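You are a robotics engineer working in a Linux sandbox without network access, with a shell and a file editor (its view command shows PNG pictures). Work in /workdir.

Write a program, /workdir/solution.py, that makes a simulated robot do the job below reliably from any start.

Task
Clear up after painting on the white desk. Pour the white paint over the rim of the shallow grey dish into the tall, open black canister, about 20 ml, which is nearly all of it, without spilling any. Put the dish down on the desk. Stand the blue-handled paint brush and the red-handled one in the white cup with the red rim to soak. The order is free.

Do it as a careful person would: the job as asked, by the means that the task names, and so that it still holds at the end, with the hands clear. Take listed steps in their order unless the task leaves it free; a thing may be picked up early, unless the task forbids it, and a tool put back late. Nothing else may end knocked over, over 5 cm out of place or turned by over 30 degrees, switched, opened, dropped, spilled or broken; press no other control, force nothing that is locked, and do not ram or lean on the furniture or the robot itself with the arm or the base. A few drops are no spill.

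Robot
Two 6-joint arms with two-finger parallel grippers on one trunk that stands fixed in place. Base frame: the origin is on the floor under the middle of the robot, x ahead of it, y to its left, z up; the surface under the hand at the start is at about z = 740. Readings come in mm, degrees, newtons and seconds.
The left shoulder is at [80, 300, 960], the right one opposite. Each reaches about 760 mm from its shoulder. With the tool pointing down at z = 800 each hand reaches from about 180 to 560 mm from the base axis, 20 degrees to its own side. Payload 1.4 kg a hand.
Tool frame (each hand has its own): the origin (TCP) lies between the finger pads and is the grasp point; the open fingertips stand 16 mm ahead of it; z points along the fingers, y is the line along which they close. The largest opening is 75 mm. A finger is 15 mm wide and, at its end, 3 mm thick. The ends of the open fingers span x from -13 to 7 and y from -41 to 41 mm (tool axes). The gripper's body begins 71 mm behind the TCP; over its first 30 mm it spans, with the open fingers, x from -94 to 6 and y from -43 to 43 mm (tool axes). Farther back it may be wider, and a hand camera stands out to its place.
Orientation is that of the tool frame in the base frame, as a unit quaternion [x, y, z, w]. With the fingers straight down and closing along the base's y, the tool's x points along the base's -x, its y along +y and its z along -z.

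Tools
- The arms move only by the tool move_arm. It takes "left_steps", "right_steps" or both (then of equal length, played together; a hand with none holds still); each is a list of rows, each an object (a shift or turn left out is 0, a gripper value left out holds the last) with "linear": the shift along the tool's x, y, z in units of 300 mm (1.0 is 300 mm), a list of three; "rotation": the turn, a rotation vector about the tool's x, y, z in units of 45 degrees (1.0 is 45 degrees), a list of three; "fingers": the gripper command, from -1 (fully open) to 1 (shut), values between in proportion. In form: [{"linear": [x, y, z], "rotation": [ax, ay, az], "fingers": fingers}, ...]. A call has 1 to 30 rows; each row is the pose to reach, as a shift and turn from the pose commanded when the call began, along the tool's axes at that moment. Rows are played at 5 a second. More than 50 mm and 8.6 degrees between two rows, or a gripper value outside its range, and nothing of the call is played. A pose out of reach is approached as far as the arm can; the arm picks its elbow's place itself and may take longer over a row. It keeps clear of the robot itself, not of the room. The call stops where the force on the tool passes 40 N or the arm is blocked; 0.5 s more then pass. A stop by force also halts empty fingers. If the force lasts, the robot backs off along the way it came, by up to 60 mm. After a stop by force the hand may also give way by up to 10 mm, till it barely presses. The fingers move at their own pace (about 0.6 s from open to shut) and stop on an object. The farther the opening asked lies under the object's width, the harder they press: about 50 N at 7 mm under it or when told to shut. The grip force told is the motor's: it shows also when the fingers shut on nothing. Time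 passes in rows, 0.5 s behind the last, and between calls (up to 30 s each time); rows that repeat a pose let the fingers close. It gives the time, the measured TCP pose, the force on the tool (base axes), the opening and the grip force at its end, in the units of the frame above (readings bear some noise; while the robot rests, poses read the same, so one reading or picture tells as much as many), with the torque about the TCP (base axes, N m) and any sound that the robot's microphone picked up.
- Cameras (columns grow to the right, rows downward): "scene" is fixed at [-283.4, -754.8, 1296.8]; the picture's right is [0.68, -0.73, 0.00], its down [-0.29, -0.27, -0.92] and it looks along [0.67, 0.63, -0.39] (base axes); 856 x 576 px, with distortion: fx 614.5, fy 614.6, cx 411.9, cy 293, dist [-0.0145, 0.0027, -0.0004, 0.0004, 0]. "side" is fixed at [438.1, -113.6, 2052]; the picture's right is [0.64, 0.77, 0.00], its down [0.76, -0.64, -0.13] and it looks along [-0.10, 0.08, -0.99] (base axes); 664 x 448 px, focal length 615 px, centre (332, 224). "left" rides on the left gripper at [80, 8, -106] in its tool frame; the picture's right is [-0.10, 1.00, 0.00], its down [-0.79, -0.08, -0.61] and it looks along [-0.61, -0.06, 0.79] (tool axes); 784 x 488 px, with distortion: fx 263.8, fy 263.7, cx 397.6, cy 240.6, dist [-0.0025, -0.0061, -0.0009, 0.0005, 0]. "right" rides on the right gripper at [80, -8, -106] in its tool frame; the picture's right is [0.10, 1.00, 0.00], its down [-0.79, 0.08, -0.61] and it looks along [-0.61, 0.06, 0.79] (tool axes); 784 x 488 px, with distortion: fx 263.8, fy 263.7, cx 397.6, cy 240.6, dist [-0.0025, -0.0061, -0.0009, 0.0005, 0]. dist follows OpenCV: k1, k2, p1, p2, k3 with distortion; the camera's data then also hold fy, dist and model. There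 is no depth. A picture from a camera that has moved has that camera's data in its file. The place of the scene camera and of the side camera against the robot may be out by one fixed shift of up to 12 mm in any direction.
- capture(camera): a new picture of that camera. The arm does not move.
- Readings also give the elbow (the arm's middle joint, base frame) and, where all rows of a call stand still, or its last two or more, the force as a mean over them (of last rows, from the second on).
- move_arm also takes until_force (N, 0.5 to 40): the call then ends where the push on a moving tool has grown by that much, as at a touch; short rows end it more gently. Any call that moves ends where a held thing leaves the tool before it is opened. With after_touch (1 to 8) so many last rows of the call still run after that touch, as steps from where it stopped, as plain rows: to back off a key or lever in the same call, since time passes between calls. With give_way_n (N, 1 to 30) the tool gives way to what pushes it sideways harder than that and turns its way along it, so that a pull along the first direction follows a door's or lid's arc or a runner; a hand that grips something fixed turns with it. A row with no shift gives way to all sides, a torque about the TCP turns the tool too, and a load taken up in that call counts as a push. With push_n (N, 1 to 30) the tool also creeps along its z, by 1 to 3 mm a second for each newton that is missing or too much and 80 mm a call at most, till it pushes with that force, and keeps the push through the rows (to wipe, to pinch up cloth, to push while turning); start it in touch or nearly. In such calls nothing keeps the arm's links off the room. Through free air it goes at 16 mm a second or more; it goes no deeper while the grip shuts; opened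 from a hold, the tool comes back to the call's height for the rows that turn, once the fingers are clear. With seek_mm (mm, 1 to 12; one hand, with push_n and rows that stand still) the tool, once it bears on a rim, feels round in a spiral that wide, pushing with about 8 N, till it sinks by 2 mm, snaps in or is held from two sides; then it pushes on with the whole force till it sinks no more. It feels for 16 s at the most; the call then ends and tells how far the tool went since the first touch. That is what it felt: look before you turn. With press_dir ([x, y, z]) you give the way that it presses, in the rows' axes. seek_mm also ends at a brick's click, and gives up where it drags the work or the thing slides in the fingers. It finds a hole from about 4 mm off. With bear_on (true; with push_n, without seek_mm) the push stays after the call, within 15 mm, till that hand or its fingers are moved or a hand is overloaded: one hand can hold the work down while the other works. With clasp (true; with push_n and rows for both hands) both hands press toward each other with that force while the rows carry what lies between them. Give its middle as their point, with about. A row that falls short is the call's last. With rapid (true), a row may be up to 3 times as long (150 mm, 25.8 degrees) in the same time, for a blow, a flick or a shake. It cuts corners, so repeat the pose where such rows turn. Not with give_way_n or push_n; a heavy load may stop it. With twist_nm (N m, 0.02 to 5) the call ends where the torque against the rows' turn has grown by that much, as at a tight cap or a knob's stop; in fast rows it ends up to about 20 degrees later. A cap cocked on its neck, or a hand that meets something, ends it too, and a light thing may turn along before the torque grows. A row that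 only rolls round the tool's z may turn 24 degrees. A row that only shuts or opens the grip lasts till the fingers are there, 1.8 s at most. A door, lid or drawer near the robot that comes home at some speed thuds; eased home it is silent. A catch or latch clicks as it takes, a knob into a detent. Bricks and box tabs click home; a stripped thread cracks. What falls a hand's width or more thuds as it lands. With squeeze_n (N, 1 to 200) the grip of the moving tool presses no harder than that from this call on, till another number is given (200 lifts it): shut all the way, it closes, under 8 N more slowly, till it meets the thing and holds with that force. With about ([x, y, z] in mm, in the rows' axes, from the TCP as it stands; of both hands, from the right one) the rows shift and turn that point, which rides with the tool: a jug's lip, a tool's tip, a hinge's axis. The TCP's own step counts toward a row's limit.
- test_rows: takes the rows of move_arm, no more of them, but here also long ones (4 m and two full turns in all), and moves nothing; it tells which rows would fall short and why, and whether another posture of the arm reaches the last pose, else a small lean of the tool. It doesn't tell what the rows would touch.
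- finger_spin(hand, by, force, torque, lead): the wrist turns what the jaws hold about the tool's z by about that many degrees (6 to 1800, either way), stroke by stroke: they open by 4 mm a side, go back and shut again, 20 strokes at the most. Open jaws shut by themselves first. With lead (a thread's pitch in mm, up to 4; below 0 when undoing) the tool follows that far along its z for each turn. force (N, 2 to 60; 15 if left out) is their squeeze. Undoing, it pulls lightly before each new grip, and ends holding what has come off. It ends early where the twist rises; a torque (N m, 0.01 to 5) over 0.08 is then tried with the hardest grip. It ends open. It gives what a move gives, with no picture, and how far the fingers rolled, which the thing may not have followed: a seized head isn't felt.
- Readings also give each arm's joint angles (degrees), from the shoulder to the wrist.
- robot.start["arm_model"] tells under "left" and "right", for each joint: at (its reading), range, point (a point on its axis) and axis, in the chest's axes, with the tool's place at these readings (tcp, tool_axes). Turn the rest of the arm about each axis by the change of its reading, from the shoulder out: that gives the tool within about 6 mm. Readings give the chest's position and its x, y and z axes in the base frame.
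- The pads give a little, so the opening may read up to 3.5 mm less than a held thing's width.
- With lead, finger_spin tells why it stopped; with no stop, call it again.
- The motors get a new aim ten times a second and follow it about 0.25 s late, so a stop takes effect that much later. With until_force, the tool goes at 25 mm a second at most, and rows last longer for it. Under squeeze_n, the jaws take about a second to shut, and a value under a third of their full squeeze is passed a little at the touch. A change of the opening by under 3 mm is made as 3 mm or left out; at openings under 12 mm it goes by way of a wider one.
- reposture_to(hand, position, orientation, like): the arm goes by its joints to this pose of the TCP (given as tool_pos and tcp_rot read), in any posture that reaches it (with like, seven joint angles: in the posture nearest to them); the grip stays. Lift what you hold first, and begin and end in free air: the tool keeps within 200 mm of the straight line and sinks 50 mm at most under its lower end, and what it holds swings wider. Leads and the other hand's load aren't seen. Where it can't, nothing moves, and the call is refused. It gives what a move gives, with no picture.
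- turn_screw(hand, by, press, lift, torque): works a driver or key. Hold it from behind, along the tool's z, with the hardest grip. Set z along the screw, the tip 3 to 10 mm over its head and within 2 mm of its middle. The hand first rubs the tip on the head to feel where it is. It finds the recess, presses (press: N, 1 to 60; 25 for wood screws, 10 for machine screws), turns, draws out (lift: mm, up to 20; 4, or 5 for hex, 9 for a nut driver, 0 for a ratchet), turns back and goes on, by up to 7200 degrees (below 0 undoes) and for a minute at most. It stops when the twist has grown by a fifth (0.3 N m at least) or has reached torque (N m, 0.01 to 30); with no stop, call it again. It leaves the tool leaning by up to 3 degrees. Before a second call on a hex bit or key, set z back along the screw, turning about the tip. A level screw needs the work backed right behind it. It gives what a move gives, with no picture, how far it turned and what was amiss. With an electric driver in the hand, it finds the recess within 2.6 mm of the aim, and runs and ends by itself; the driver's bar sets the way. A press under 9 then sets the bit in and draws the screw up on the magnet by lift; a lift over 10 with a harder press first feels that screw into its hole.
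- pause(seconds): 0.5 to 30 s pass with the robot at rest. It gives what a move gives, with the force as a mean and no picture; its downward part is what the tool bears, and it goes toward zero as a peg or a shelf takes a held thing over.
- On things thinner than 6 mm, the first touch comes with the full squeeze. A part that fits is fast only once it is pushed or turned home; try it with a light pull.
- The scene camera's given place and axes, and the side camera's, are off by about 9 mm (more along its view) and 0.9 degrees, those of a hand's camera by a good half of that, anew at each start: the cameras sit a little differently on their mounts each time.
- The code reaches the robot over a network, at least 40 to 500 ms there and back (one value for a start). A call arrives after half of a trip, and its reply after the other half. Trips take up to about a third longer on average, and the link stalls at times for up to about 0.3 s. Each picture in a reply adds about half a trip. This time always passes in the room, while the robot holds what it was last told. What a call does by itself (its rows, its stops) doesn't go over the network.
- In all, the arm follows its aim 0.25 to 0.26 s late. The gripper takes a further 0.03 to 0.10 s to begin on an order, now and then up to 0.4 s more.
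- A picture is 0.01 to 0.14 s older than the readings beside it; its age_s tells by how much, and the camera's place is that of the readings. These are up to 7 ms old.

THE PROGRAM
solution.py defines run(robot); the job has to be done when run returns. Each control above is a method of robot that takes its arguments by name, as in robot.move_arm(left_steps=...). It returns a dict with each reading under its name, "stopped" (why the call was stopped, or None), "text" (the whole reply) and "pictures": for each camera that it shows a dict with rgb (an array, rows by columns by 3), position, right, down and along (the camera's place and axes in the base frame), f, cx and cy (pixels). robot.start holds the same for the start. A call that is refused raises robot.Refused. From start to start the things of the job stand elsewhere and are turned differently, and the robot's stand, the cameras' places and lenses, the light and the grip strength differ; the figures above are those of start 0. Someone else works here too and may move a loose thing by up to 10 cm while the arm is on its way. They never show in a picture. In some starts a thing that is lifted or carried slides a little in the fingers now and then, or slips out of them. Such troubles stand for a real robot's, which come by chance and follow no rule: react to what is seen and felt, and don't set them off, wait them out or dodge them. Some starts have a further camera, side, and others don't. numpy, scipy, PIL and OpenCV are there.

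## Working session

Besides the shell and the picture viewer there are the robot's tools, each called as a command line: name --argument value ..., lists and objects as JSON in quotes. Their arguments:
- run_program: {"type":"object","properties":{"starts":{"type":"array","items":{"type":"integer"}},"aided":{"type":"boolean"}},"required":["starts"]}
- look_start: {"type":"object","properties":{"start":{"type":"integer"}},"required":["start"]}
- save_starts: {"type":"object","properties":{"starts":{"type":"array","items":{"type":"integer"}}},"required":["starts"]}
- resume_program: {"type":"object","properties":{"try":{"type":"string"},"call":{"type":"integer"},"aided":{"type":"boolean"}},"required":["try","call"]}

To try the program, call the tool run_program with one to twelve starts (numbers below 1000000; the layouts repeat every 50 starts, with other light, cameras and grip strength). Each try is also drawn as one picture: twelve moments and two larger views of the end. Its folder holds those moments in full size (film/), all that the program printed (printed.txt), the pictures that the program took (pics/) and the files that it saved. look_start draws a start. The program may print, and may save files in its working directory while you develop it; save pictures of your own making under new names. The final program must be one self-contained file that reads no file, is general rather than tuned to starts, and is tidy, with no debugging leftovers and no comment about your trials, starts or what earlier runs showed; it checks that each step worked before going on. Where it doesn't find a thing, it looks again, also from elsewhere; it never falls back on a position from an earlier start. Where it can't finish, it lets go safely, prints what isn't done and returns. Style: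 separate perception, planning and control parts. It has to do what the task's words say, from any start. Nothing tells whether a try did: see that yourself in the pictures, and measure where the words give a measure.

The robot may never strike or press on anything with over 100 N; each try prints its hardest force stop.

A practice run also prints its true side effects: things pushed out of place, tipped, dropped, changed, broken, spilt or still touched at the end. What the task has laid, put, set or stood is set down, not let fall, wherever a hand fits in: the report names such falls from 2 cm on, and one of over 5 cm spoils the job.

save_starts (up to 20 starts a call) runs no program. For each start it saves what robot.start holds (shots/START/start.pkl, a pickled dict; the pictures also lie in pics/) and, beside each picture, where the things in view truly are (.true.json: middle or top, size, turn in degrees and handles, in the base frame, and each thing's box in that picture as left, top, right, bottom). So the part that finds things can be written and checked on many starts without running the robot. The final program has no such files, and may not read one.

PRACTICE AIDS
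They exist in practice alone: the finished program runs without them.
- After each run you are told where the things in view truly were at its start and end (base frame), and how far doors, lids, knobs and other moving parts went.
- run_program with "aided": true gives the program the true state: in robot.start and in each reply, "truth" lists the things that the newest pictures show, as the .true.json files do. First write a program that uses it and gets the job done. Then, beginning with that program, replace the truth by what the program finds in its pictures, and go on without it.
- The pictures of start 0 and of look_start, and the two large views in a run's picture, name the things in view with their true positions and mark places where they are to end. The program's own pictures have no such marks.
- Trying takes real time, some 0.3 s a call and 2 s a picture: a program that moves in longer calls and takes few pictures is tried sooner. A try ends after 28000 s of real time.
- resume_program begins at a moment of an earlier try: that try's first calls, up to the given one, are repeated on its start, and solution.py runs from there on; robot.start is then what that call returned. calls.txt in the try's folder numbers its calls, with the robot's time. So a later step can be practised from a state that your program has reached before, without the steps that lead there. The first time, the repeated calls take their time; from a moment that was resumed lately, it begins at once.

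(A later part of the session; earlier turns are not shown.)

run_program --starts '[0,1,2,8,9,11,13,15]'

```text
start 0: the program ran to its end; ended at 173 s after 87 calls; force stops 0; side effects: grey dish tipped; spilled 22 ml or g; spilled 22 ml, and the words allow no drop; grey dish is still touched; something was spilt; picture: runs/019_start0/film.png
truly, at the start (base frame, mm): mixing dish middle [469.0, 10.0, 748.0], turned 83.0 degrees; canister middle [492.0, 192.0, 820.0], turned -5.0 degrees; white hobby desk top [460.0, 0.0, 740.0], turned -180.0 degrees; paint brush middle [401.0, -219.0, 743.0], turned 180.0 degrees; rinsing cup middle [605.0, -23.0, 783.0], turned -111.0 degrees; paint brush middle [481.0, -239.0, 743.0], turned -180.0 degrees; canister lid middle [380.0, 270.0, 751.0], turned -180.0 degrees; paper sheet middle [400.0, 458.0, 862.0], its own corners [[581.0, 475.0, 862.0], [324.0, 623.0, 861.0], [219.0, 441.0, 859.0], [476.0, 294.0, 851.0]], 100% lying open; shoe box lid middle [454.0, 474.0, 861.0], turned to -0.0 degrees (shut 0.0, open 125.0); bag clip middle [537.0, -390.0, 749.0], turned 165.0 degrees; shoe box middle [454.0, 474.0, 799.0], turned -180.0 degrees; bag clip jaw middle [535.0, -402.0, 749.0], turned to -0.0 degrees (shut 0.0, open 32.0); soda bottle middle [495.0, -515.0, 852.0], turned -165.0 degrees; lid middle [495.0, -515.0, 959.0], turned -165.0 degrees; glue cap middle [606.0, -150.0, 928.0], turned -162.0 degrees; paper note middle [614.0, -337.0, 741.0], its own corners [[657.0, -292.0, 740.0], [558.0, -309.0, 740.0], [571.0, -383.0, 740.0], [670.0, -365.0, 740.0]], 100% lying open
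truly, at the end (base frame, mm): mixing dish middle [464.0, 10.0, 861.0], turned 146.0 degrees; canister middle [492.0, 192.0, 820.0], turned -5.0 degrees; white hobby desk top [460.0, 0.0, 740.0], turned -180.0 degrees; paint brush middle [401.0, -219.0, 743.0], turned 180.0 degrees; rinsing cup middle [605.0, -23.0, 783.0], turned -111.0 degrees; paint brush middle [481.0, -239.0, 743.0], turned -180.0 degrees; glue cap middle [606.0, -150.0, 928.0], turned -162.0 degrees; glue bottle middle [606.0, -150.0, 826.0], turned -162.0 degrees; lid middle [495.0, -515.0, 959.0], turned -165.0 degrees; soda bottle middle [495.0, -515.0, 852.0], turned -165.0 degrees; canister lid middle [380.0, 270.0, 751.0], turned -180.0 degrees; bag clip middle [537.0, -390.0, 749.0], turned 165.0 degrees; bag clip jaw middle [535.0, -402.0, 749.0], turned to -0.0 degrees (shut 0.0, open 32.0); paper note middle [614.0, -337.0, 741.0], its own corners [[657.0, -292.0, 740.0], [558.0, -309.0, 740.0], [571.0, -383.0, 740.0], [670.0, -365.0, 740.0]], 100% lying open; paint brush middle [805.0, -51.0, 747.0], turned 179.0 degrees; model tower middle [620.0, -450.0, 759.0], turned -180.0 degrees
truly, parts that move: shoe box lid turns from 0 (shut) to 125 (open) degrees: -0 at the start, -0 to -0 on the way, -0 at the end; bag clip jaw turns from 0 (shut) to 32 (open) degrees: -0 at the start, -0 to -0 on the way, -0 at the end; printer power switch turns from 0 (shut) to 44 (open) degrees: -0 at the start, -0 to -0 on the way, -0 at the end
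calls 87 t 173.1 cpu 29

start 1: the program crashed; ended at 150 s after 80 calls; force stops 0; side effects: grey dish is still touched; picture: runs/019_start1/film.png
truly, at the start (base frame, mm): mixing dish middle [420.0, 16.0, 748.0], turned 114.0 degrees; canister middle [604.0, 228.0, 820.0], turned -55.0 degrees; white hobby desk top [510.0, 0.0, 740.0], turned -180.0 degrees; paint brush middle [451.0, -219.0, 743.0], turned 180.0 degrees; rinsing cup middle [590.0, 90.0, 783.0], turned -23.0 degrees; paint brush middle [531.0, -239.0, 743.0], turned -180.0 degrees; canister lid middle [430.0, 270.0, 751.0], turned -180.0 degrees; paper sheet middle [450.0, 458.0, 862.0], its own corners [[631.0, 475.0, 862.0], [374.0, 623.0, 861.0], [269.0, 441.0, 859.0], [526.0, 294.0, 851.0]], 100% lying open; shoe box lid middle [504.0, 474.0, 861.0], turned to -0.0 degrees (shut 0.0, open 125.0); shoe box middle [504.0, 474.0, 799.0], turned -180.0 degrees; bag clip middle [587.0, -390.0, 749.0], turned 165.0 degrees; bag clip jaw middle [585.0, -402.0, 749.0], turned to -0.0 degrees (shut 0.0, open 32.0); soda bottle middle [545.0, -515.0, 852.0], turned -165.0 degrees; lid middle [545.0, -515.0, 959.0], turned -165.0 degrees; glue cap middle [656.0, -150.0, 928.0], turned -162.0 degrees; paper note middle [664.0, -337.0, 741.0], its own corners [[707.0, -292.0, 740.0], [608.0, -309.0, 740.0], [621.0, -383.0, 740.0], [720.0, -365.0, 740.0]], 100% lying open
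truly, at the end (base frame, mm): mixing dish middle [557.0, 233.0, 960.0], turned 149.0 degrees; canister middle [604.0, 228.0, 820.0], turned -55.0 degrees; white hobby desk top [510.0, 0.0, 740.0], turned -180.0 degrees; paint brush middle [451.0, -219.0, 743.0], turned 180.0 degrees; rinsing cup middle [590.0, 90.0, 783.0], turned -23.0 degrees; paint brush middle [531.0, -239.0, 743.0], turned -180.0 degrees; shoe box lid middle [504.0, 474.0, 861.0], turned to -0.0 degrees (shut 0.0, open 125.0); paper sheet middle [450.0, 458.0, 862.0], its own corners [[631.0, 475.0, 862.0], [374.0, 623.0, 861.0], [269.0, 441.0, 859.0], [526.0, 294.0, 851.0]], 100% lying open; canister lid middle [430.0, 270.0, 751.0], turned -180.0 degrees; lid middle [545.0, -515.0, 959.0], turned -165.0 degrees; shoe box middle [504.0, 474.0, 799.0], turned -180.0 degrees; soda bottle middle [545.0, -515.0, 852.0], turned -165.0 degrees; bag clip middle [587.0, -390.0, 749.0], turned 165.0 degrees; bag clip jaw middle [585.0, -402.0, 749.0], turned to -0.0 degrees (shut 0.0, open 32.0); glue cap middle [656.0, -150.0, 928.0], turned -162.0 degrees; paint brush middle [859.0, 169.0, 747.0], turned -179.0 degrees
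truly, parts that move: shoe box lid turns from 0 (shut) to 125 (open) degrees: -0 at the start, -0 to -0 on the way, -0 at the end; bag clip jaw turns from 0 (shut) to 32 (open) degrees: -0 at the start, -0 to -0 on the way, -0 at the end; printer nozzle heat knob turns from 0 (shut) to 280 (open) degrees: 0 at the start, 0 to 0 on the way, 0 at the end
Traceback (most recent call last):
  File "solution.py", line 1898, in run
    _run(_Recorder(robot)); _print('calls',_S['n'],'t',_S['t'],'cpu',round(_time.process_time()))
    ~~~~^^^^^^^^^^^^^^^^^^
  File "solution.py", line 1818, in run
    step.carry(step.pour.dish_at(spot, 0))
    ~~~~~~~~~~^^^^^^^^^^^^^^^^^^^^^^^^^^^^
  File "solution.py", line 1553, in carry
    self.check_hold()
    ~~~~~~~~~~~~~~~^^
  File "solution.py", line 1514, in check_hold
    raise Trouble("the dish has slid towards the fingertips")
<run_path>.Trouble: the dish has slid towards the fingertips

start 2: the program ran to its end; ended at 179 s after 86 calls; force stops 0; side effects: grey dish tipped; spilled 23 ml or g; spilled 23 ml, and the words allow no drop; grey dish is still touched; something was spilt; picture: runs/019_start2/film.png
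truly, at the start (base frame, mm): mixing dish middle [446.0, 36.0, 748.0], turned 157.0 degrees; canister middle [640.0, 215.0, 820.0], turned -43.0 degrees; white hobby desk top [510.0, 0.0, 740.0], turned -180.0 degrees; paint brush middle [451.0, -219.0, 743.0], turned 180.0 degrees; rinsing cup middle [574.0, -48.0, 783.0], turned -74.0 degrees; paint brush middle [531.0, -239.0, 743.0], turned -180.0 degrees; canister lid middle [430.0, 270.0, 751.0], turned -180.0 degrees; paper sheet middle [450.0, 458.0, 862.0], its own corners [[631.0, 475.0, 862.0], [374.0, 623.0, 861.0], [269.0, 441.0, 859.0], [526.0, 294.0, 851.0]], 100% lying open; shoe box lid middle [504.0, 474.0, 861.0], turned to -0.0 degrees (shut 0.0, open 125.0); shoe box middle [504.0, 474.0, 799.0], turned -180.0 degrees; bag clip middle [587.0, -390.0, 749.0], turned 165.0 degrees; bag clip jaw middle [585.0, -402.0, 749.0], turned to -0.0 degrees (shut 0.0, open 32.0); soda bottle middle [545.0, -515.0, 852.0], turned -165.0 degrees; lid middle [545.0, -515.0, 959.0], turned -165.0 degrees; glue cap middle [656.0, -150.0, 928.0], turned -162.0 degrees; paper note middle [664.0, -337.0, 741.0], its own corners [[707.0, -292.0, 740.0], [608.0, -309.0, 740.0], [621.0, -383.0, 740.0], [720.0, -365.0, 740.0]], 100% lying open
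truly, at the end (base frame, mm): mixing dish middle [441.0, 26.0, 864.0], turned 168.0 degrees; canister middle [640.0, 215.0, 820.0], turned -43.0 degrees; white hobby desk top [510.0, 0.0, 740.0], turned -180.0 degrees; paint brush middle [451.0, -219.0, 743.0], turned 180.0 degrees; rinsing cup middle [574.0, -48.0, 783.0], turned -74.0 degrees; paint brush middle [531.0, -239.0, 743.0], turned -180.0 degrees; lid middle [545.0, -515.0, 959.0], turned -165.0 degrees; canister lid middle [430.0, 270.0, 751.0], turned -180.0 degrees; glue cap middle [656.0, -150.0, 928.0], turned -162.0 degrees; glue bottle middle [656.0, -150.0, 826.0], turned -162.0 degrees; soda bottle middle [545.0, -515.0, 852.0], turned -165.0 degrees; bag clip jaw middle [585.0, -402.0, 749.0], turned to -0.0 degrees (shut 0.0, open 32.0); bag clip middle [587.0, -390.0, 749.0], turned 165.0 degrees; paper note middle [664.0, -337.0, 741.0], its own corners [[707.0, -292.0, 740.0], [608.0, -309.0, 740.0], [621.0, -383.0, 740.0], [720.0, -365.0, 740.0]], 100% lying open; model tower middle [670.0, -450.0, 759.0], turned -180.0 degrees; paper sheet middle [450.0, 458.0, 862.0], its own corners [[631.0, 475.0, 862.0], [374.0, 623.0, 861.0], [269.0, 441.0, 859.0], [526.0, 294.0, 851.0]], 100% lying open
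truly, parts that move: shoe box lid turns from 0 (shut) to 125 (open) degrees: -0 at the start, -0 to -0 on the way, -0 at the end; bag clip jaw turns from 0 (shut) to 32 (open) degrees: -0 at the start, -0 to -0 on the way, -0 at the end; printer nozzle heat knob turns from 0 (shut) to 280 (open) degrees: 0 at the start, 0 to 0 on the way, 0 at the end; printer power switch turns from 0 (shut) to 44 (open) degrees: -0 at the start, -0 to -0 on the way, -0 at the end
calls 86 t 179.1 cpu 28

start 8: the program ran to its end; ended at 179 s after 83 calls; force stops 0; side effects: grey dish tipped; spilled 22 ml or g; spilled 22 ml, and the words allow no drop; grey dish is still touched; something was spilt; picture: runs/019_start8/film.png
truly, at the start (base frame, mm): mixing dish middle [489.0, 18.0, 748.0], turned -27.0 degrees; canister middle [654.0, 222.0, 820.0], turned -162.0 degrees; white hobby desk top [510.0, 0.0, 740.0], turned -180.0 degrees; paint brush middle [451.0, -219.0, 743.0], turned 180.0 degrees; rinsing cup middle [623.0, 60.0, 783.0], turned -21.0 degrees; paint brush middle [531.0, -239.0, 743.0], turned -180.0 degrees; canister lid middle [430.0, 270.0, 751.0], turned -180.0 degrees; paper sheet middle [450.0, 458.0, 862.0], its own corners [[631.0, 475.0, 862.0], [374.0, 623.0, 861.0], [269.0, 441.0, 859.0], [526.0, 294.0, 851.0]], 100% lying open; shoe box lid middle [504.0, 474.0, 861.0], turned to -0.0 degrees (shut 0.0, open 125.0); shoe box middle [504.0, 474.0, 799.0], turned -180.0 degrees; bag clip middle [587.0, -390.0, 749.0], turned 165.0 degrees; bag clip jaw middle [585.0, -402.0, 749.0], turned to -0.0 degrees (shut 0.0, open 32.0); soda bottle middle [545.0, -515.0, 852.0], turned -165.0 degrees; lid middle [545.0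, -515.0, 959.0], turned -165.0 degrees; glue cap middle [656.0, -150.0, 928.0], turned -162.0 degrees; paper note middle [664.0, -337.0, 741.0], its own corners [[707.0, -292.0, 740.0], [608.0, -309.0, 740.0], [621.0, -383.0, 740.0], [720.0, -365.0, 740.0]], 100% lying open
truly, at the end (base frame, mm): mixing dish middle [485.0, 24.0, 868.0], turned -7.0 degrees; canister middle [654.0, 222.0, 820.0], turned -162.0 degrees; white hobby desk top [510.0, 0.0, 740.0], turned -180.0 degrees; paint brush middle [451.0, -219.0, 743.0], turned 180.0 degrees; rinsing cup middle [623.0, 60.0, 783.0], turned -21.0 degrees; paint brush middle [531.0, -239.0, 743.0], turned -180.0 degrees; glue cap middle [656.0, -150.0, 928.0], turned -162.0 degrees; lid middle [545.0, -515.0, 959.0], turned -165.0 degrees; glue bottle middle [656.0, -150.0, 826.0], turned -162.0 degrees; canister lid middle [430.0, 270.0, 751.0], turned -180.0 degrees; soda bottle middle [545.0, -515.0, 852.0], turned -165.0 degrees; bag clip jaw middle [585.0, -402.0, 749.0], turned to -0.0 degrees (shut 0.0, open 32.0); bag clip middle [587.0, -390.0, 749.0], turned 165.0 degrees; paper note middle [664.0, -337.0, 741.0], its own corners [[707.0, -292.0, 740.0], [608.0, -309.0, 740.0], [621.0, -383.0, 740.0], [720.0, -365.0, 740.0]], 100% lying open; paint brush middle [855.0, -51.0, 747.0], turned 179.0 degrees; model tower middle [670.0, -450.0, 759.0], turned -180.0 degrees
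truly, parts that move: shoe box lid turns from 0 (shut) to 125 (open) degrees: -0 at the start, -0 to -0 on the way, -0 at the end; bag clip jaw turns from 0 (shut) to 32 (open) degrees: -0 at the start, -0 to -0 on the way, -0 at the end; printer nozzle heat knob turns from 0 (shut) to 280 (open) degrees: 0 at the start, 0 to 0 on the way, 0 at the end
calls 83 t 179.0 cpu 27

start 9: the program crashed; ended at 160 s after 75 calls; force stops 0; side effects: grey dish is still touched; picture: runs/019_start9/film.png
truly, at the start (base frame, mm): mixing dish middle [464.0, -3.0, 748.0], turned -78.0 degrees; canister middle [631.0, 210.0, 820.0], turned 145.0 degrees; white hobby desk top [560.0, 0.0, 740.0], turned -180.0 degrees; paint brush middle [501.0, -219.0, 743.0], turned 180.0 degrees; rinsing cup middle [681.0, -53.0, 783.0], turned -94.0 degrees; paint brush middle [581.0, -239.0, 743.0], turned -180.0 degrees; canister lid middle [480.0, 270.0, 751.0], turned -180.0 degrees; paper sheet middle [500.0, 458.0, 862.0], its own corners [[681.0, 475.0, 862.0], [424.0, 623.0, 861.0], [319.0, 441.0, 859.0], [576.0, 294.0, 851.0]], 100% lying open; shoe box lid middle [554.0, 474.0, 861.0], turned to -0.0 degrees (shut 0.0, open 125.0); shoe box middle [554.0, 474.0, 799.0], turned -180.0 degrees; bag clip middle [637.0, -390.0, 749.0], turned 165.0 degrees; bag clip jaw middle [635.0, -402.0, 749.0], turned to -0.0 degrees (shut 0.0, open 32.0); soda bottle middle [595.0, -515.0, 852.0], turned -165.0 degrees; lid middle [595.0, -515.0, 959.0], turned -165.0 degrees; glue cap middle [706.0, -150.0, 928.0], turned -162.0 degrees; paper note middle [714.0, -337.0, 741.0], its own corners [[757.0, -292.0, 740.0], [658.0, -309.0, 740.0], [671.0, -383.0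, 740.0], [770.0, -365.0, 740.0]], 100% lying open
truly, at the end (base frame, mm): mixing dish middle [588.0, 212.0, 958.0], turned -48.0 degrees; canister middle [631.0, 210.0, 820.0], turned 145.0 degrees; white hobby desk top [560.0, 0.0, 740.0], turned -180.0 degrees; paint brush middle [501.0, -219.0, 743.0], turned 180.0 degrees; rinsing cup middle [681.0, -53.0, 783.0], turned -94.0 degrees; paint brush middle [581.0, -239.0, 743.0], turned -180.0 degrees; canister lid middle [480.0, 270.0, 751.0], turned -180.0 degrees; paper sheet middle [500.0, 458.0, 862.0], its own corners [[681.0, 475.0, 862.0], [424.0, 623.0, 861.0], [319.0, 441.0, 859.0], [576.0, 294.0, 851.0]], 100% lying open; shoe box lid middle [554.0, 474.0, 861.0], turned to -0.0 degrees (shut 0.0, open 125.0); shoe box middle [554.0, 474.0, 799.0], turned -180.0 degrees; lid middle [595.0, -515.0, 959.0], turned -165.0 degrees; soda bottle middle [595.0, -515.0, 852.0], turned -165.0 degrees; bag clip jaw middle [635.0, -402.0, 749.0], turned to -0.0 degrees (shut 0.0, open 32.0); bag clip middle [637.0, -390.0, 749.0], turned 165.0 degrees; paint brush middle [909.0, 169.0, 747.0], turned -179.0 degrees; glue cap middle [706.0, -150.0, 928.0], turned -162.0 degrees
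truly, parts that move: shoe box lid turns from 0 (shut) to 125 (open) degrees: -0 at the start, -0 to -0 on the way, -0 at the end; bag clip jaw turns from 0 (shut) to 32 (open) degrees: -0 at the start, -0 to -0 on the way, -0 at the end; printer nozzle heat knob turns from 0 (shut) to 280 (open) degrees: 0 at the start, 0 to 0 on the way, 0 at the end; printer power switch turns from 0 (shut) to 44 (open) degrees: -0 at the start, -0 to -0 on the way, -0 at the end
Traceback (most recent call last):
  File "solution.py", line 1898, in run
    _run(_Recorder(robot)); _print('calls',_S['n'],'t',_S['t'],'cpu',round(_time.process_time()))
    ~~~~^^^^^^^^^^^^^^^^^^
  File "solution.py", line 1818, in run
    step.carry(step.pour.dish_at(spot, 0))
    ~~~~~~~~~~^^^^^^^^^^^^^^^^^^^^^^^^^^^^
  File "solution.py", line 1553, in carry
    self.check_hold()
    ~~~~~~~~~~~~~~~^^
  File "solution.py", line 1514, in check_hold
    raise Trouble("the dish has slid towards the fingertips")
<run_path>.Trouble: the dish has slid towards the fingertips

start 11: the program ran to its end; ended at 176 s after 85 calls; force stops 0; side effects: grey dish tipped; spilled 22 ml or g; spilled 22 ml, and the words allow no drop; grey dish is still touched; something was spilt; picture: runs/019_start11/film.png
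truly, at the start (base frame, mm): mixing dish middle [465.0, 150.0, 748.0], turned -148.0 degrees; canister middle [642.0, 270.0, 820.0], turned -51.0 degrees; white hobby desk top [510.0, 50.0, 740.0], turned -180.0 degrees; paint brush middle [451.0, -169.0, 743.0], turned 180.0 degrees; rinsing cup middle [608.0, 29.0, 783.0], turned -8.0 degrees; paint brush middle [531.0, -189.0, 743.0], turned -180.0 degrees; canister lid middle [430.0, 320.0, 751.0], turned -180.0 degrees; paper sheet middle [450.0, 508.0, 862.0], its own corners [[631.0, 525.0, 862.0], [374.0, 673.0, 861.0], [269.0, 491.0, 859.0], [526.0, 344.0, 851.0]], 100% lying open; soda bottle middle [545.0, -465.0, 852.0], turned -165.0 degrees; lid middle [545.0, -465.0, 959.0], turned -165.0 degrees; bag clip middle [587.0, -340.0, 749.0], turned 165.0 degrees; bag clip jaw middle [585.0, -352.0, 749.0], turned to -0.0 degrees (shut 0.0, open 32.0); shoe box lid middle [504.0, 524.0, 861.0], turned to -0.0 degrees (shut 0.0, open 125.0); shoe box middle [504.0, 524.0, 799.0], turned -180.0 degrees; paper note middle [664.0, -287.0, 741.0], its own corners [[707.0, -242.0, 740.0], [608.0, -259.0, 740.0], [621.0, -333.0, 740.0], [720.0, -315.0, 740.0]], 100% lying open; model tower middle [670.0, -400.0, 759.0], turned -180.0 degrees
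truly, at the end (base frame, mm): mixing dish middle [462.0, 147.0, 862.0], turned -165.0 degrees; canister middle [642.0, 270.0, 820.0], turned -51.0 degrees; white hobby desk top [510.0, 50.0, 740.0], turned -180.0 degrees; paint brush middle [451.0, -169.0, 743.0], turned 180.0 degrees; rinsing cup middle [608.0, 29.0, 783.0], turned -8.0 degrees; paint brush middle [531.0, -189.0, 743.0], turned -180.0 degrees; canister lid middle [430.0, 320.0, 751.0], turned -180.0 degrees; lid middle [545.0, -465.0, 959.0], turned -165.0 degrees; soda bottle middle [545.0, -465.0, 852.0], turned -165.0 degrees; glue cap middle [656.0, -100.0, 928.0], turned -162.0 degrees; glue bottle middle [656.0, -100.0, 826.0], turned -162.0 degrees; bag clip jaw middle [585.0, -352.0, 749.0], turned to -0.0 degrees (shut 0.0, open 32.0); bag clip middle [587.0, -340.0, 749.0], turned 165.0 degrees; paper sheet middle [450.0, 508.0, 862.0], its own corners [[631.0, 525.0, 862.0], [374.0, 673.0, 861.0], [269.0, 491.0, 859.0], [526.0, 344.0, 851.0]], 100% lying open; shoe box lid middle [504.0, 524.0, 861.0], turned to -0.0 degrees (shut 0.0, open 125.0); shoe box middle [504.0, 524.0, 799.0], turned -180.0 degrees
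truly, parts that move: bag clip jaw turns from 0 (shut) to 32 (open) degrees: -0 at the start, -0 to -0 on the way, -0 at the end; shoe box lid turns from 0 (shut) to 125 (open) degrees: -0 at the start, -0 to -0 on the way, -0 at the end; printer nozzle heat knob turns from 0 (shut) to 280 (open) degrees: 0 at the start, 0 to 0 on the way, 0 at the end; printer power switch turns from 0 (shut) to 44 (open) degrees: -0 at the start, -0 to -0 on the way, -0 at the end
calls 85 t 175.9 cpu 27

start 13: the program ran to its end; ended at 190 s after 83 calls; force stops 0; side effects: grey dish tipped; spilled 23 ml or g; spilled 23 ml, and the words allow no drop; grey dish is still touched; something was spilt; picture: runs/019_start13/film.png
truly, at the start (base frame, mm): mixing dish middle [531.0, -38.0, 748.0], turned -105.0 degrees; canister middle [558.0, 150.0, 820.0], turned -110.0 degrees; white hobby desk top [510.0, 0.0, 740.0], turned -180.0 degrees; paint brush middle [451.0, -219.0, 743.0], turned 180.0 degrees; rinsing cup middle [651.0, 13.0, 783.0], turned 106.0 degrees; paint brush middle [531.0, -239.0, 743.0], turned -180.0 degrees; canister lid middle [430.0, 270.0, 751.0], turned -180.0 degrees; paper sheet middle [450.0, 458.0, 862.0], its own corners [[631.0, 475.0, 862.0], [374.0, 623.0, 861.0], [269.0, 441.0, 859.0], [526.0, 294.0, 851.0]], 100% lying open; shoe box lid middle [504.0, 474.0, 861.0], turned to -0.0 degrees (shut 0.0, open 125.0); shoe box middle [504.0, 474.0, 799.0], turned -180.0 degrees; bag clip middle [587.0, -390.0, 749.0], turned 165.0 degrees; bag clip jaw middle [585.0, -402.0, 749.0], turned to -0.0 degrees (shut 0.0, open 32.0); soda bottle middle [545.0, -515.0, 852.0], turned -165.0 degrees; lid middle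 [545.0, -515.0, 959.0], turned -165.0 degrees; glue cap middle [656.0, -150.0, 928.0], turned -162.0 degrees; glue bottle middle [656.0, -150.0, 826.0], turned -162.0 degrees
truly, at the end (base frame, mm): mixing dish middle [529.0, -34.0, 864.0], turned -30.0 degrees; canister middle [558.0, 150.0, 820.0], turned -110.0 degrees; white hobby desk top [510.0, 0.0, 740.0], turned -180.0 degrees; paint brush middle [451.0, -219.0, 743.0], turned 180.0 degrees; rinsing cup middle [651.0, 13.0, 783.0], turned 106.0 degrees; paint brush middle [531.0, -239.0, 743.0], turned -180.0 degrees; glue cap middle [656.0, -150.0, 928.0], turned -162.0 degrees; glue bottle middle [656.0, -150.0, 826.0], turned -162.0 degrees; lid middle [545.0, -515.0, 959.0], turned -165.0 degrees; soda bottle middle [545.0, -515.0, 852.0], turned -165.0 degrees; canister lid middle [430.0, 270.0, 751.0], turned -180.0 degrees; bag clip jaw middle [585.0, -402.0, 749.0], turned to -0.0 degrees (shut 0.0, open 32.0); bag clip middle [587.0, -390.0, 749.0], turned 165.0 degrees; paint brush middle [855.0, -51.0, 747.0], turned 179.0 degrees; paper note middle [664.0, -337.0, 741.0], its own corners [[707.0, -292.0, 740.0], [608.0, -309.0, 740.0], [621.0, -383.0, 740.0], [720.0, -365.0, 740.0]], 100% lying open; filler bottle middle [814.0, -263.0, 767.0], turned -62.0 degrees
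truly, parts that move: shoe box lid turns from 0 (shut) to 125 (open) degrees: -0 at the start, -0 to -0 on the way, -0 at the end; bag clip jaw turns from 0 (shut) to 32 (open) degrees: -0 at the start, -0 to -0 on the way, -0 at the end; printer nozzle heat knob turns from 0 (shut) to 280 (open) degrees: 0 at the start, 0 to 0 on the way, 0 at the end
calls 83 t 189.1 cpu 26

start 15: the program ran to its end; ended at 182 s after 89 calls; force stops 0; side effects: grey dish tipped; spilled 22 ml or g; spilled 22 ml, and the words allow no drop; grey dish is still touched; something was spilt; picture: runs/019_start15/film.png
truly, at the start (base frame, mm): mixing dish middle [462.0, 140.0, 748.0], turned -5.0 degrees; canister middle [627.0, 264.0, 820.0], turned 31.0 degrees; white hobby desk top [510.0, 50.0, 740.0], turned -180.0 degrees; paint brush middle [451.0, -169.0, 743.0], turned 180.0 degrees; rinsing cup middle [583.0, 30.0, 783.0], turned -104.0 degrees; paint brush middle [531.0, -189.0, 743.0], turned -180.0 degrees; canister lid middle [430.0, 320.0, 751.0], turned -180.0 degrees; paper sheet middle [450.0, 508.0, 862.0], its own corners [[631.0, 525.0, 862.0], [374.0, 673.0, 861.0], [269.0, 491.0, 859.0], [526.0, 344.0, 851.0]], 100% lying open; soda bottle middle [545.0, -465.0, 852.0], turned -165.0 degrees; lid middle [545.0, -465.0, 959.0], turned -165.0 degrees; bag clip middle [587.0, -340.0, 749.0], turned 165.0 degrees; bag clip jaw middle [585.0, -352.0, 749.0], turned to -0.0 degrees (shut 0.0, open 32.0); shoe box lid middle [504.0, 524.0, 861.0], turned to -0.0 degrees (shut 0.0, open 125.0); shoe box middle [504.0, 524.0, 799.0], turned -180.0 degrees; paper note middle [664.0, -287.0, 741.0], its own corners [[707.0, -242.0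, 740.0], [608.0, -259.0, 740.0], [621.0, -333.0, 740.0], [720.0, -315.0, 740.0]], 100% lying open; model tower middle [670.0, -400.0, 759.0], turned -180.0 degrees
truly, at the end (base frame, mm): mixing dish middle [452.0, 131.0, 870.0], turned -11.0 degrees; canister middle [627.0, 264.0, 820.0], turned 31.0 degrees; white hobby desk top [510.0, 50.0, 740.0], turned -180.0 degrees; paint brush middle [451.0, -169.0, 743.0], turned 180.0 degrees; rinsing cup middle [583.0, 30.0, 783.0], turned -104.0 degrees; paint brush middle [531.0, -189.0, 743.0], turned -180.0 degrees; lid middle [545.0, -465.0, 959.0], turned -165.0 degrees; canister lid middle [430.0, 320.0, 751.0], turned -180.0 degrees; soda bottle middle [545.0, -465.0, 852.0], turned -165.0 degrees; glue cap middle [656.0, -100.0, 928.0], turned -162.0 degrees; glue bottle middle [656.0, -100.0, 826.0], turned -162.0 degrees; bag clip jaw middle [585.0, -352.0, 749.0], turned to -0.0 degrees (shut 0.0, open 32.0); bag clip middle [587.0, -340.0, 749.0], turned 165.0 degrees; paper sheet middle [450.0, 508.0, 862.0], its own corners [[631.0, 525.0, 862.0], [374.0, 673.0, 861.0], [269.0, 491.0, 859.0], [526.0, 344.0, 851.0]], 100% lying open; shoe box lid middle [504.0, 524.0, 861.0], turned to -0.0 degrees (shut 0.0, open 125.0); printer nozzle heat knob middle [628.0, -535.0, 791.0], turned to 0.0 degrees (shut 0.0, open 280.0)
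truly, parts that move: bag clip jaw turns from 0 (shut) to 32 (open) degrees: -0 at the start, -0 to -0 on the way, -0 at the end; shoe box lid turns from 0 (shut) to 125 (open) degrees: -0 at the start, -0 to -0 on the way, -0 at the end; printer nozzle heat knob turns from 0 (shut) to 280 (open) degrees: 0 at the start, 0 to 0 on the way, 0 at the end
calls 89 t 181.4 cpu 28
```

```bash
cd /workdir; wc -l src/*.py; cat src/70_job.py
```

```text
   12 src/00_head.py
  192 src/10_geometry.py
   96 src/15_things.py
  224 src/20_camera.py
  190 src/30_finders.py
  134 src/35_held.py
  154 src/40_planning.py
   98 src/45_pour_plan.py
  101 src/47_brush_plan.py
  105 src/60_control.py
  147 src/65_workplace.py
  353 src/70_job.py
 1806 total
# ======================================================================================
# The job: the paint
# ======================================================================================

ATTEMPTS = 6


class PaintStep:
    """Pours the paint from the dish into the canister and puts the dish down."""

    def __init__(self, place):
        self.place, self.room = place, place.room
        self.arm = self.grip = self.pour = None
        self.tilt, self.picks = 0.0, 0
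        self.poured = self.done = False

    @property
    def name(self):
        return "putting the dish down" if self.poured else "pouring the paint and putting the dish down"

    def attempt(self):
        self.picks += 1
        self.pick_up()
        if not self.poured:
            self.carry_to_canister()
            self.empty()
        self.put_down()
        if self.sight_dish(self.arm.look()) is None:
            self.place.place_of(DISH)
        self.done = True

    def recover(self):
        if self.arm is not None and self.arm.holding:
            self.put_down()
        elif self.arm is not None:
            self.place.let_go(self.arm)
        self.tilt = 0.0

    def sight_dish(self, picture):
        """Notes where a close picture shows the standing dish; gives that with its seeming height, or None."""
        seen = find_standing_dish(picture, self.room.places[DISH])
        if seen is None:
            self.room.missing.add(DISH)
        else:
            self.room.places[DISH] = np.r_[seen[:2], DESK]
        return seen

    def measure_grip(self):
        """Looks how the dish sits in the fingers, and gives the picture."""
        for _ in range(2):
            picture = self.arm.look()
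            grip = find_held_dish(picture, self.grip) if self.arm.holding else None
            if grip is not None:
                self.grip = grip
                return picture
        raise Trouble("the dish isn't held as it should be")

    def check_hold(self):
        self.measure_grip()
        if transform(self.grip, DISH_PINCH)[2] > SHALLOWEST_PINCH and self.picks < ATTEMPTS - 2:
            raise Trouble("the dish has slid towards the fingertips")

    def pick_up(self):
        self.place.place_of(CANISTER)
        self.place.place_of(DISH)
        options = [(*plan_dish_pick(arm.kinematics, self.room), arm) for arm in self.place.free_arms()]
        merit, self.grip, stand, arm = max(options, key=lambda option: option[0])
        if merit < -50:
            raise Trouble("no hand can both lift the dish and pour from it")
        self.arm = arm
        self.place.park(self.place.other(arm))
        arm.set_fingers(DISH_OPENING)
        self.place.travel(arm, shifted(stand @ self.grip, HOVER * UP))
        self.place.calibration.refine(self.place.glance(arm))
        self.aim_at_dish(stand, self.place.calibration.pictures[-1], 20.0)
        above = shifted(stand @ self.grip, 20 * UP)
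        arm.follow([above], STEADY)
        arm.settle(above)
        self.aim_at_dish(stand, arm.look(), 6.0)
        arm.land(stand @ self.grip)
        arm.set_fingers(0)
        if not arm.holding:
            raise Trouble("the fingers missed the dish's wall")
        self.grip = inverse(stand) @ arm.pose
        arm.follow([shifted(arm.pose, 30 * UP)], GENTLE)
        self.check_hold()

    def aim_at_dish(self, stand, picture, tolerance):
        """Corrects the dish's pose `stand` by a close picture, as long as it hasn't been moved."""
        seen = self.sight_dish(picture)
        if seen is None or np.linalg.norm(seen - stand[:3, 3]) > tolerance:
            raise Trouble("the dish isn't where it was")
        stand[:3, 3] = seen

    def carry(self, goal):
        """Carries the level dish to a pose, and looks after each leg how it sits in the fingers."""
        path = self.place.route(self.arm, goal @ self.grip, dish_spheres(self.grip), (DISH,), level=True)
        for leg in np.array_split(path @ inverse(self.grip), np.ceil(len(path) / 9)):
            self.arm.follow(leg @ self.grip, STEADY)
            self.check_hold()

    def carry_to_canister(self):
        """Brings the dish over the canister, which the other hand then watches."""
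        arm, watcher = self.arm, self.place.other(self.arm)
        for _ in range(ATTEMPTS):
            canister = self.place.place_of(CANISTER)
            self.pour, merit = plan_pour(Space(arm.kinematics, self.room, arm.opening, without=(DISH,)),
                                         canister, self.grip)
            if merit < -50:
                raise Trouble("the canister is out of reach")
            self.place.park(watcher)
            self.carry(self.pour.dish_at(canister, 0))
            tools = self.pour.tools(canister, self.grip, np.linspace(0, FULL_TILT, 4))
            sweep = arm_spheres(arm.kinematics, tools, arm.opening, dish_spheres(self.grip)).reshape(-1, 4)
            seen = self.place.watch(watcher, canister + np.vstack([CANISTER.ring(20, 6), CANISTER.ring(190, 6)]),
                                    lambda picture: self.place.sight(CANISTER, picture), sweep)
            if seen is None:
                self.room.missing.add(CANISTER)
            elif np.linalg.norm(seen - canister) < 12:
                return
        raise Trouble("the canister doesn't stay in its place")

    def tilt_to(self, tilt):
        tilts = np.linspace(self.tilt, tilt, 2 + int(abs(tilt - self.tilt) / 10))[1:]
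        tools = self.pour.tools(self.room.places[CANISTER], self.grip, tilts)
        self.arm.follow(tools, GENTLE if tilt > self.tilt else STEADY)
        self.tilt = tilt
        self.arm.settle(tools[-1], tolerance=4.0, tries=2)

    def check_canister(self):
        known = self.room.places[CANISTER]
        place, support = fit_vessel(CANISTER, [self.place.other(self.arm).look()], known)
        if support < 0.25 or np.linalg.norm(place - known) > 10:
            self.room.missing.add(CANISTER)
            raise Trouble("the canister isn't where it was")

    def empty(self):
        """Tilts the dish step by step till only a trace of paint is left in it."""
        for tilt in (10, 20, 28, 36, 44, 52, 60, 68, FULL_TILT, FULL_TILT, FULL_TILT):
            self.tilt_to(tilt)
            picture = self.measure_grip()
            if tilt >= 60 and paint_left(picture, self.grip) < 1.0:
                break
            self.check_canister()
        self.poured = True

    def put_down(self):
        """Levels the held dish and stands it on the desk."""
        arm = self.arm
        if self.tilt:
            self.tilt_to(0)
        self.place.park(self.place.other(arm))
        stand = plan_dish_rest(arm.kinematics, self.room, self.grip)
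        self.room.places[DISH] = stand[:3, 3]
        self.place.travel(arm, shifted(stand @ self.grip, 25 * UP), STEADY,
                          load=dish_spheres(self.grip), without=(DISH,), level=True)
        with suppress(Trouble):
            self.measure_grip()
        if not arm.holding:
            raise Trouble("the dish slipped out")
        arm.follow([shifted(stand @ self.grip, 8 * UP)], GENTLE)
        arm.land(stand @ self.grip)
        self.place.let_go(arm)


# ======================================================================================
# The job: the brushes
# ======================================================================================

class BrushStep:
    """Stands one brush in the cup, bristles down."""

    def __init__(self, place, brush):
        self.place, self.room, self.brush, self.tint = place, place.room, brush, BRUSH_TINTS[brush]
        self.name = f"standing the {brush} in the cup"
        self.arm = self.pinch = self.held = None

    @property
    def done(self):
        return self.brush in self.room.standing

    def attempt(self):
        self.place.place_of(CUP)
        if self.brush not in self.room.lying and self.held is not None:
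            self.look_into_cup([self.brush])
        if not self.done:
            self.pick_up()
            self.lower(self.carry_to_cup())
            self.look_into_cup([*self.room.standing, self.brush], self.arm.look())
        if not self.done:
            raise Trouble(f"the {self.brush} doesn't show in the cup")

    def recover(self):
        """Lays the brush back where it lay, if it is held."""
        arm = self.arm
        if arm is None:
            return
        if arm.holding:
            self.place.park(self.place.other(arm))
            self.place.travel(arm, hovering(arm.kinematics, self.pinch, 70), load=brush_spheres(self.held))
            arm.follow([shifted(self.pinch, 14 * UP)], STEADY)
            arm.step_to(shifted(self.pinch, 2 * UP))
            self.room.lying[self.brush] = HELD_BRUSH.seen_from(inverse(self.pinch))
        self.place.let_go(arm)

    def choose_hand(self, brush):
        """The arm that can best take the lying brush to the cup, and its tool pose for the pinch."""
        options = [(*plan_brush_pick(Space(arm.kinematics, self.room, BRUSH_OPENING), brush), arm)
                   for arm in self.place.free_arms()]
        for tool, merit, arm in sorted(options, key=lambda option: -option[1]):
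            if merit > -50 and plan_dip(arm.kinematics, self.room, HELD_BRUSH)[1] > -50:
                return arm, tool
        raise Trouble(f"no hand reaches both the {self.brush} and the cup")

    def pick_up(self):
        if self.brush not in self.room.lying:
            self.room.lying[self.brush] = self.place.search(
                self.brush, lambda pictures: find_brush(self.tint, pictures, DESK_PLANE, WORK_AREA))
        known = self.room.lying[self.brush]
        self.arm, tool = self.choose_hand(known)
        arm = self.arm
        self.place.park(self.place.other(arm))
        arm.set_fingers(BRUSH_OPENING)
        self.place.travel(arm, hovering(arm.kinematics, tool, 70))
        picture = self.place.glance(arm)
        self.place.calibration.refine(picture)
        seen = find_brush(self.tint, [picture], DESK_PLANE, area_around(known.at(BRUSH_LENGTH / 2), 190))
        del self.room.lying[self.brush]
        if seen is None:
            raise Trouble(f"the {self.brush} isn't where it was")
        if np.linalg.norm(seen.at(np.array([0, 150])) - known.at(np.array([0, 150])), axis=1).max() > 20:
            self.room.lying[self.brush] = seen
            raise Trouble(f"the {self.brush} has been moved")
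        self.pinch = shifted(tool, seen.at(GRIP_DISTANCE) - known.at(GRIP_DISTANCE))
        arm.follow([shifted(self.pinch, 14 * UP)], STEADY)
        arm.settle(shifted(self.pinch, 14 * UP))
        for opening in (12, 0):
            arm.land(self.pinch)
            arm.set_fingers(opening)
        if not arm.holding:
            raise Trouble(f"the fingers missed the {self.brush}")
        self.held = HELD_BRUSH
        arm.follow([hovering(arm.kinematics, self.pinch, lift) for lift in (25, 60)], STEADY)
        if not arm.holding or find_held_brush(self.tint, [(arm.look(), arm.pose)], self.held) is None:
            raise Trouble(f"the {self.brush} isn't held as it should be")

    def carry_to_cup(self):
        """Brings the brush over the cup, where the other hand measures both; gives the way in."""
        arm, watcher = self.arm, self.place.other(self.arm)
        for _ in range(ATTEMPTS):
            cup, held = self.place.place_of(CUP), self.held
            dip, merit = plan_dip(arm.kinematics, self.room, held)
            if merit < -50:
                raise Trouble("the cup is out of reach")
            tools = dip.tools(cup, held)
            self.place.park(watcher)
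            self.place.travel(arm, tools[0], load=brush_spheres(held))
            self.measure_over_cup(tools)
            if (CUP not in self.room.missing and np.linalg.norm(self.room.places[CUP] - cup) < 15
                    and np.linalg.norm(self.held.tip - held.tip) < 25):
                return dip.tools(self.room.places[CUP], self.held)
        raise Trouble("the cup doesn't stay in its place")

    def measure_over_cup(self, tools):
        """Has the other hand look where the cup stands and how the brush sits in the fingers."""
        def measure(picture):
            views.append((picture, arm.pose))
            found["cup"] = self.place.sight(CUP, picture)
            found["brush"] = find_held_brush(self.tint, views, self.held)
            return None if any(value is None for value in found.values()) else found

        arm, cup = self.arm, self.room.places[CUP]
        views, found = [(arm.look(), arm.pose)], {"cup": None, "brush": None}
        sweep = arm_spheres(arm.kinematics, np.vstack([tools, retreat(tools[-1])]), RELEASE_OPENING).reshape(-1, 4)
        targets = np.vstack([cup + CUP_SURROUNDINGS, transform(tools[0], self.held.at(np.arange(20, 101, 20)))])
        self.place.watch(self.place.other(arm), targets, measure, sweep,
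                         lambda eyes: 4 * np.abs(unit(eyes - targets.mean(0)) @ tools[0][:3, 1]))
        if found["brush"] is None:
            raise Trouble(f"the {self.brush} isn't held as it should be")
        self.held = found["brush"]
        if found["cup"] is None:
            self.room.missing.add(CUP)

    def lower(self, tools):
        """Stands the brush on the cup's floor and leaves it there."""
        arm = self.arm
        arm.follow([shifted(tools[1], 8 * UP)], STEADY)
        arm.settle(shifted(tools[1], 8 * UP), tolerance=2.0)
        for tool in tools[2:]:
            arm.step_to(tool, STEADY)
            arm.settle(tool, tolerance=2.5, tries=1)
        arm.set_fingers(RELEASE_OPENING)
        arm.follow(retreat(arm.pose), STEADY)

    def look_into_cup(self, names, *first):
        """Notes which of these brushes stand in the cup; looks from elsewhere while any doesn't show."""
        def note(picture):
            pictures.append(picture)
            cup = self.place.sight(CUP, picture)
            for name in set(names) - set(seen):
                brush = None if cup is None else find_standing_brush(BRUSH_TINTS[name], pictures[-2:], cup)
                if brush is not None:
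                    seen[name] = brush
            return seen if len(seen) == len(names) else None

        watcher, pictures, seen = self.place.other(self.arm), list(first), {}
        if note(watcher.look()) is None:
            self.room.standing.update(seen)
            self.place.park(self.arm)
            self.place.watch(watcher, self.room.places[CUP] + CUP_SURROUNDINGS, note)
        for name in names:
            self.room.standing.pop(name, None)
        self.room.standing.update(seen)


# ======================================================================================
# The job as a whole
# ======================================================================================

def carry_out(step):
    """Tries a step till it has worked, leaving the hands empty; gives the last trouble if it never does."""
    trouble = None
    for _ in range(ATTEMPTS):
        try:
            step.attempt()
            return None
        except Exception as error:
            trouble = error
        for _ in range(3):
            with suppress(Exception):
                step.recover()
                break
    return trouble


def run(robot):
    place = Workplace(robot)
    try:
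        place.survey()
    except (Trouble, robot.Refused) as trouble:
        print(f"Nothing is done: {trouble}.")
        return
    steps = [PaintStep(place), *(BrushStep(place, brush) for brush in BRUSH_TINTS)]
    troubles = {}
    for step in steps + steps[1:]:
        if not step.done and not troubles.get(step):
            troubles[step] = carry_out(step)
    for arm in place.arms:
        with suppress(Trouble, robot.Refused):
            place.park(arm)
    for step in steps:
        if not step.done:
            print(f"Not done: {step.name} ({troubles[step] or 'it no longer shows there'}).")
```

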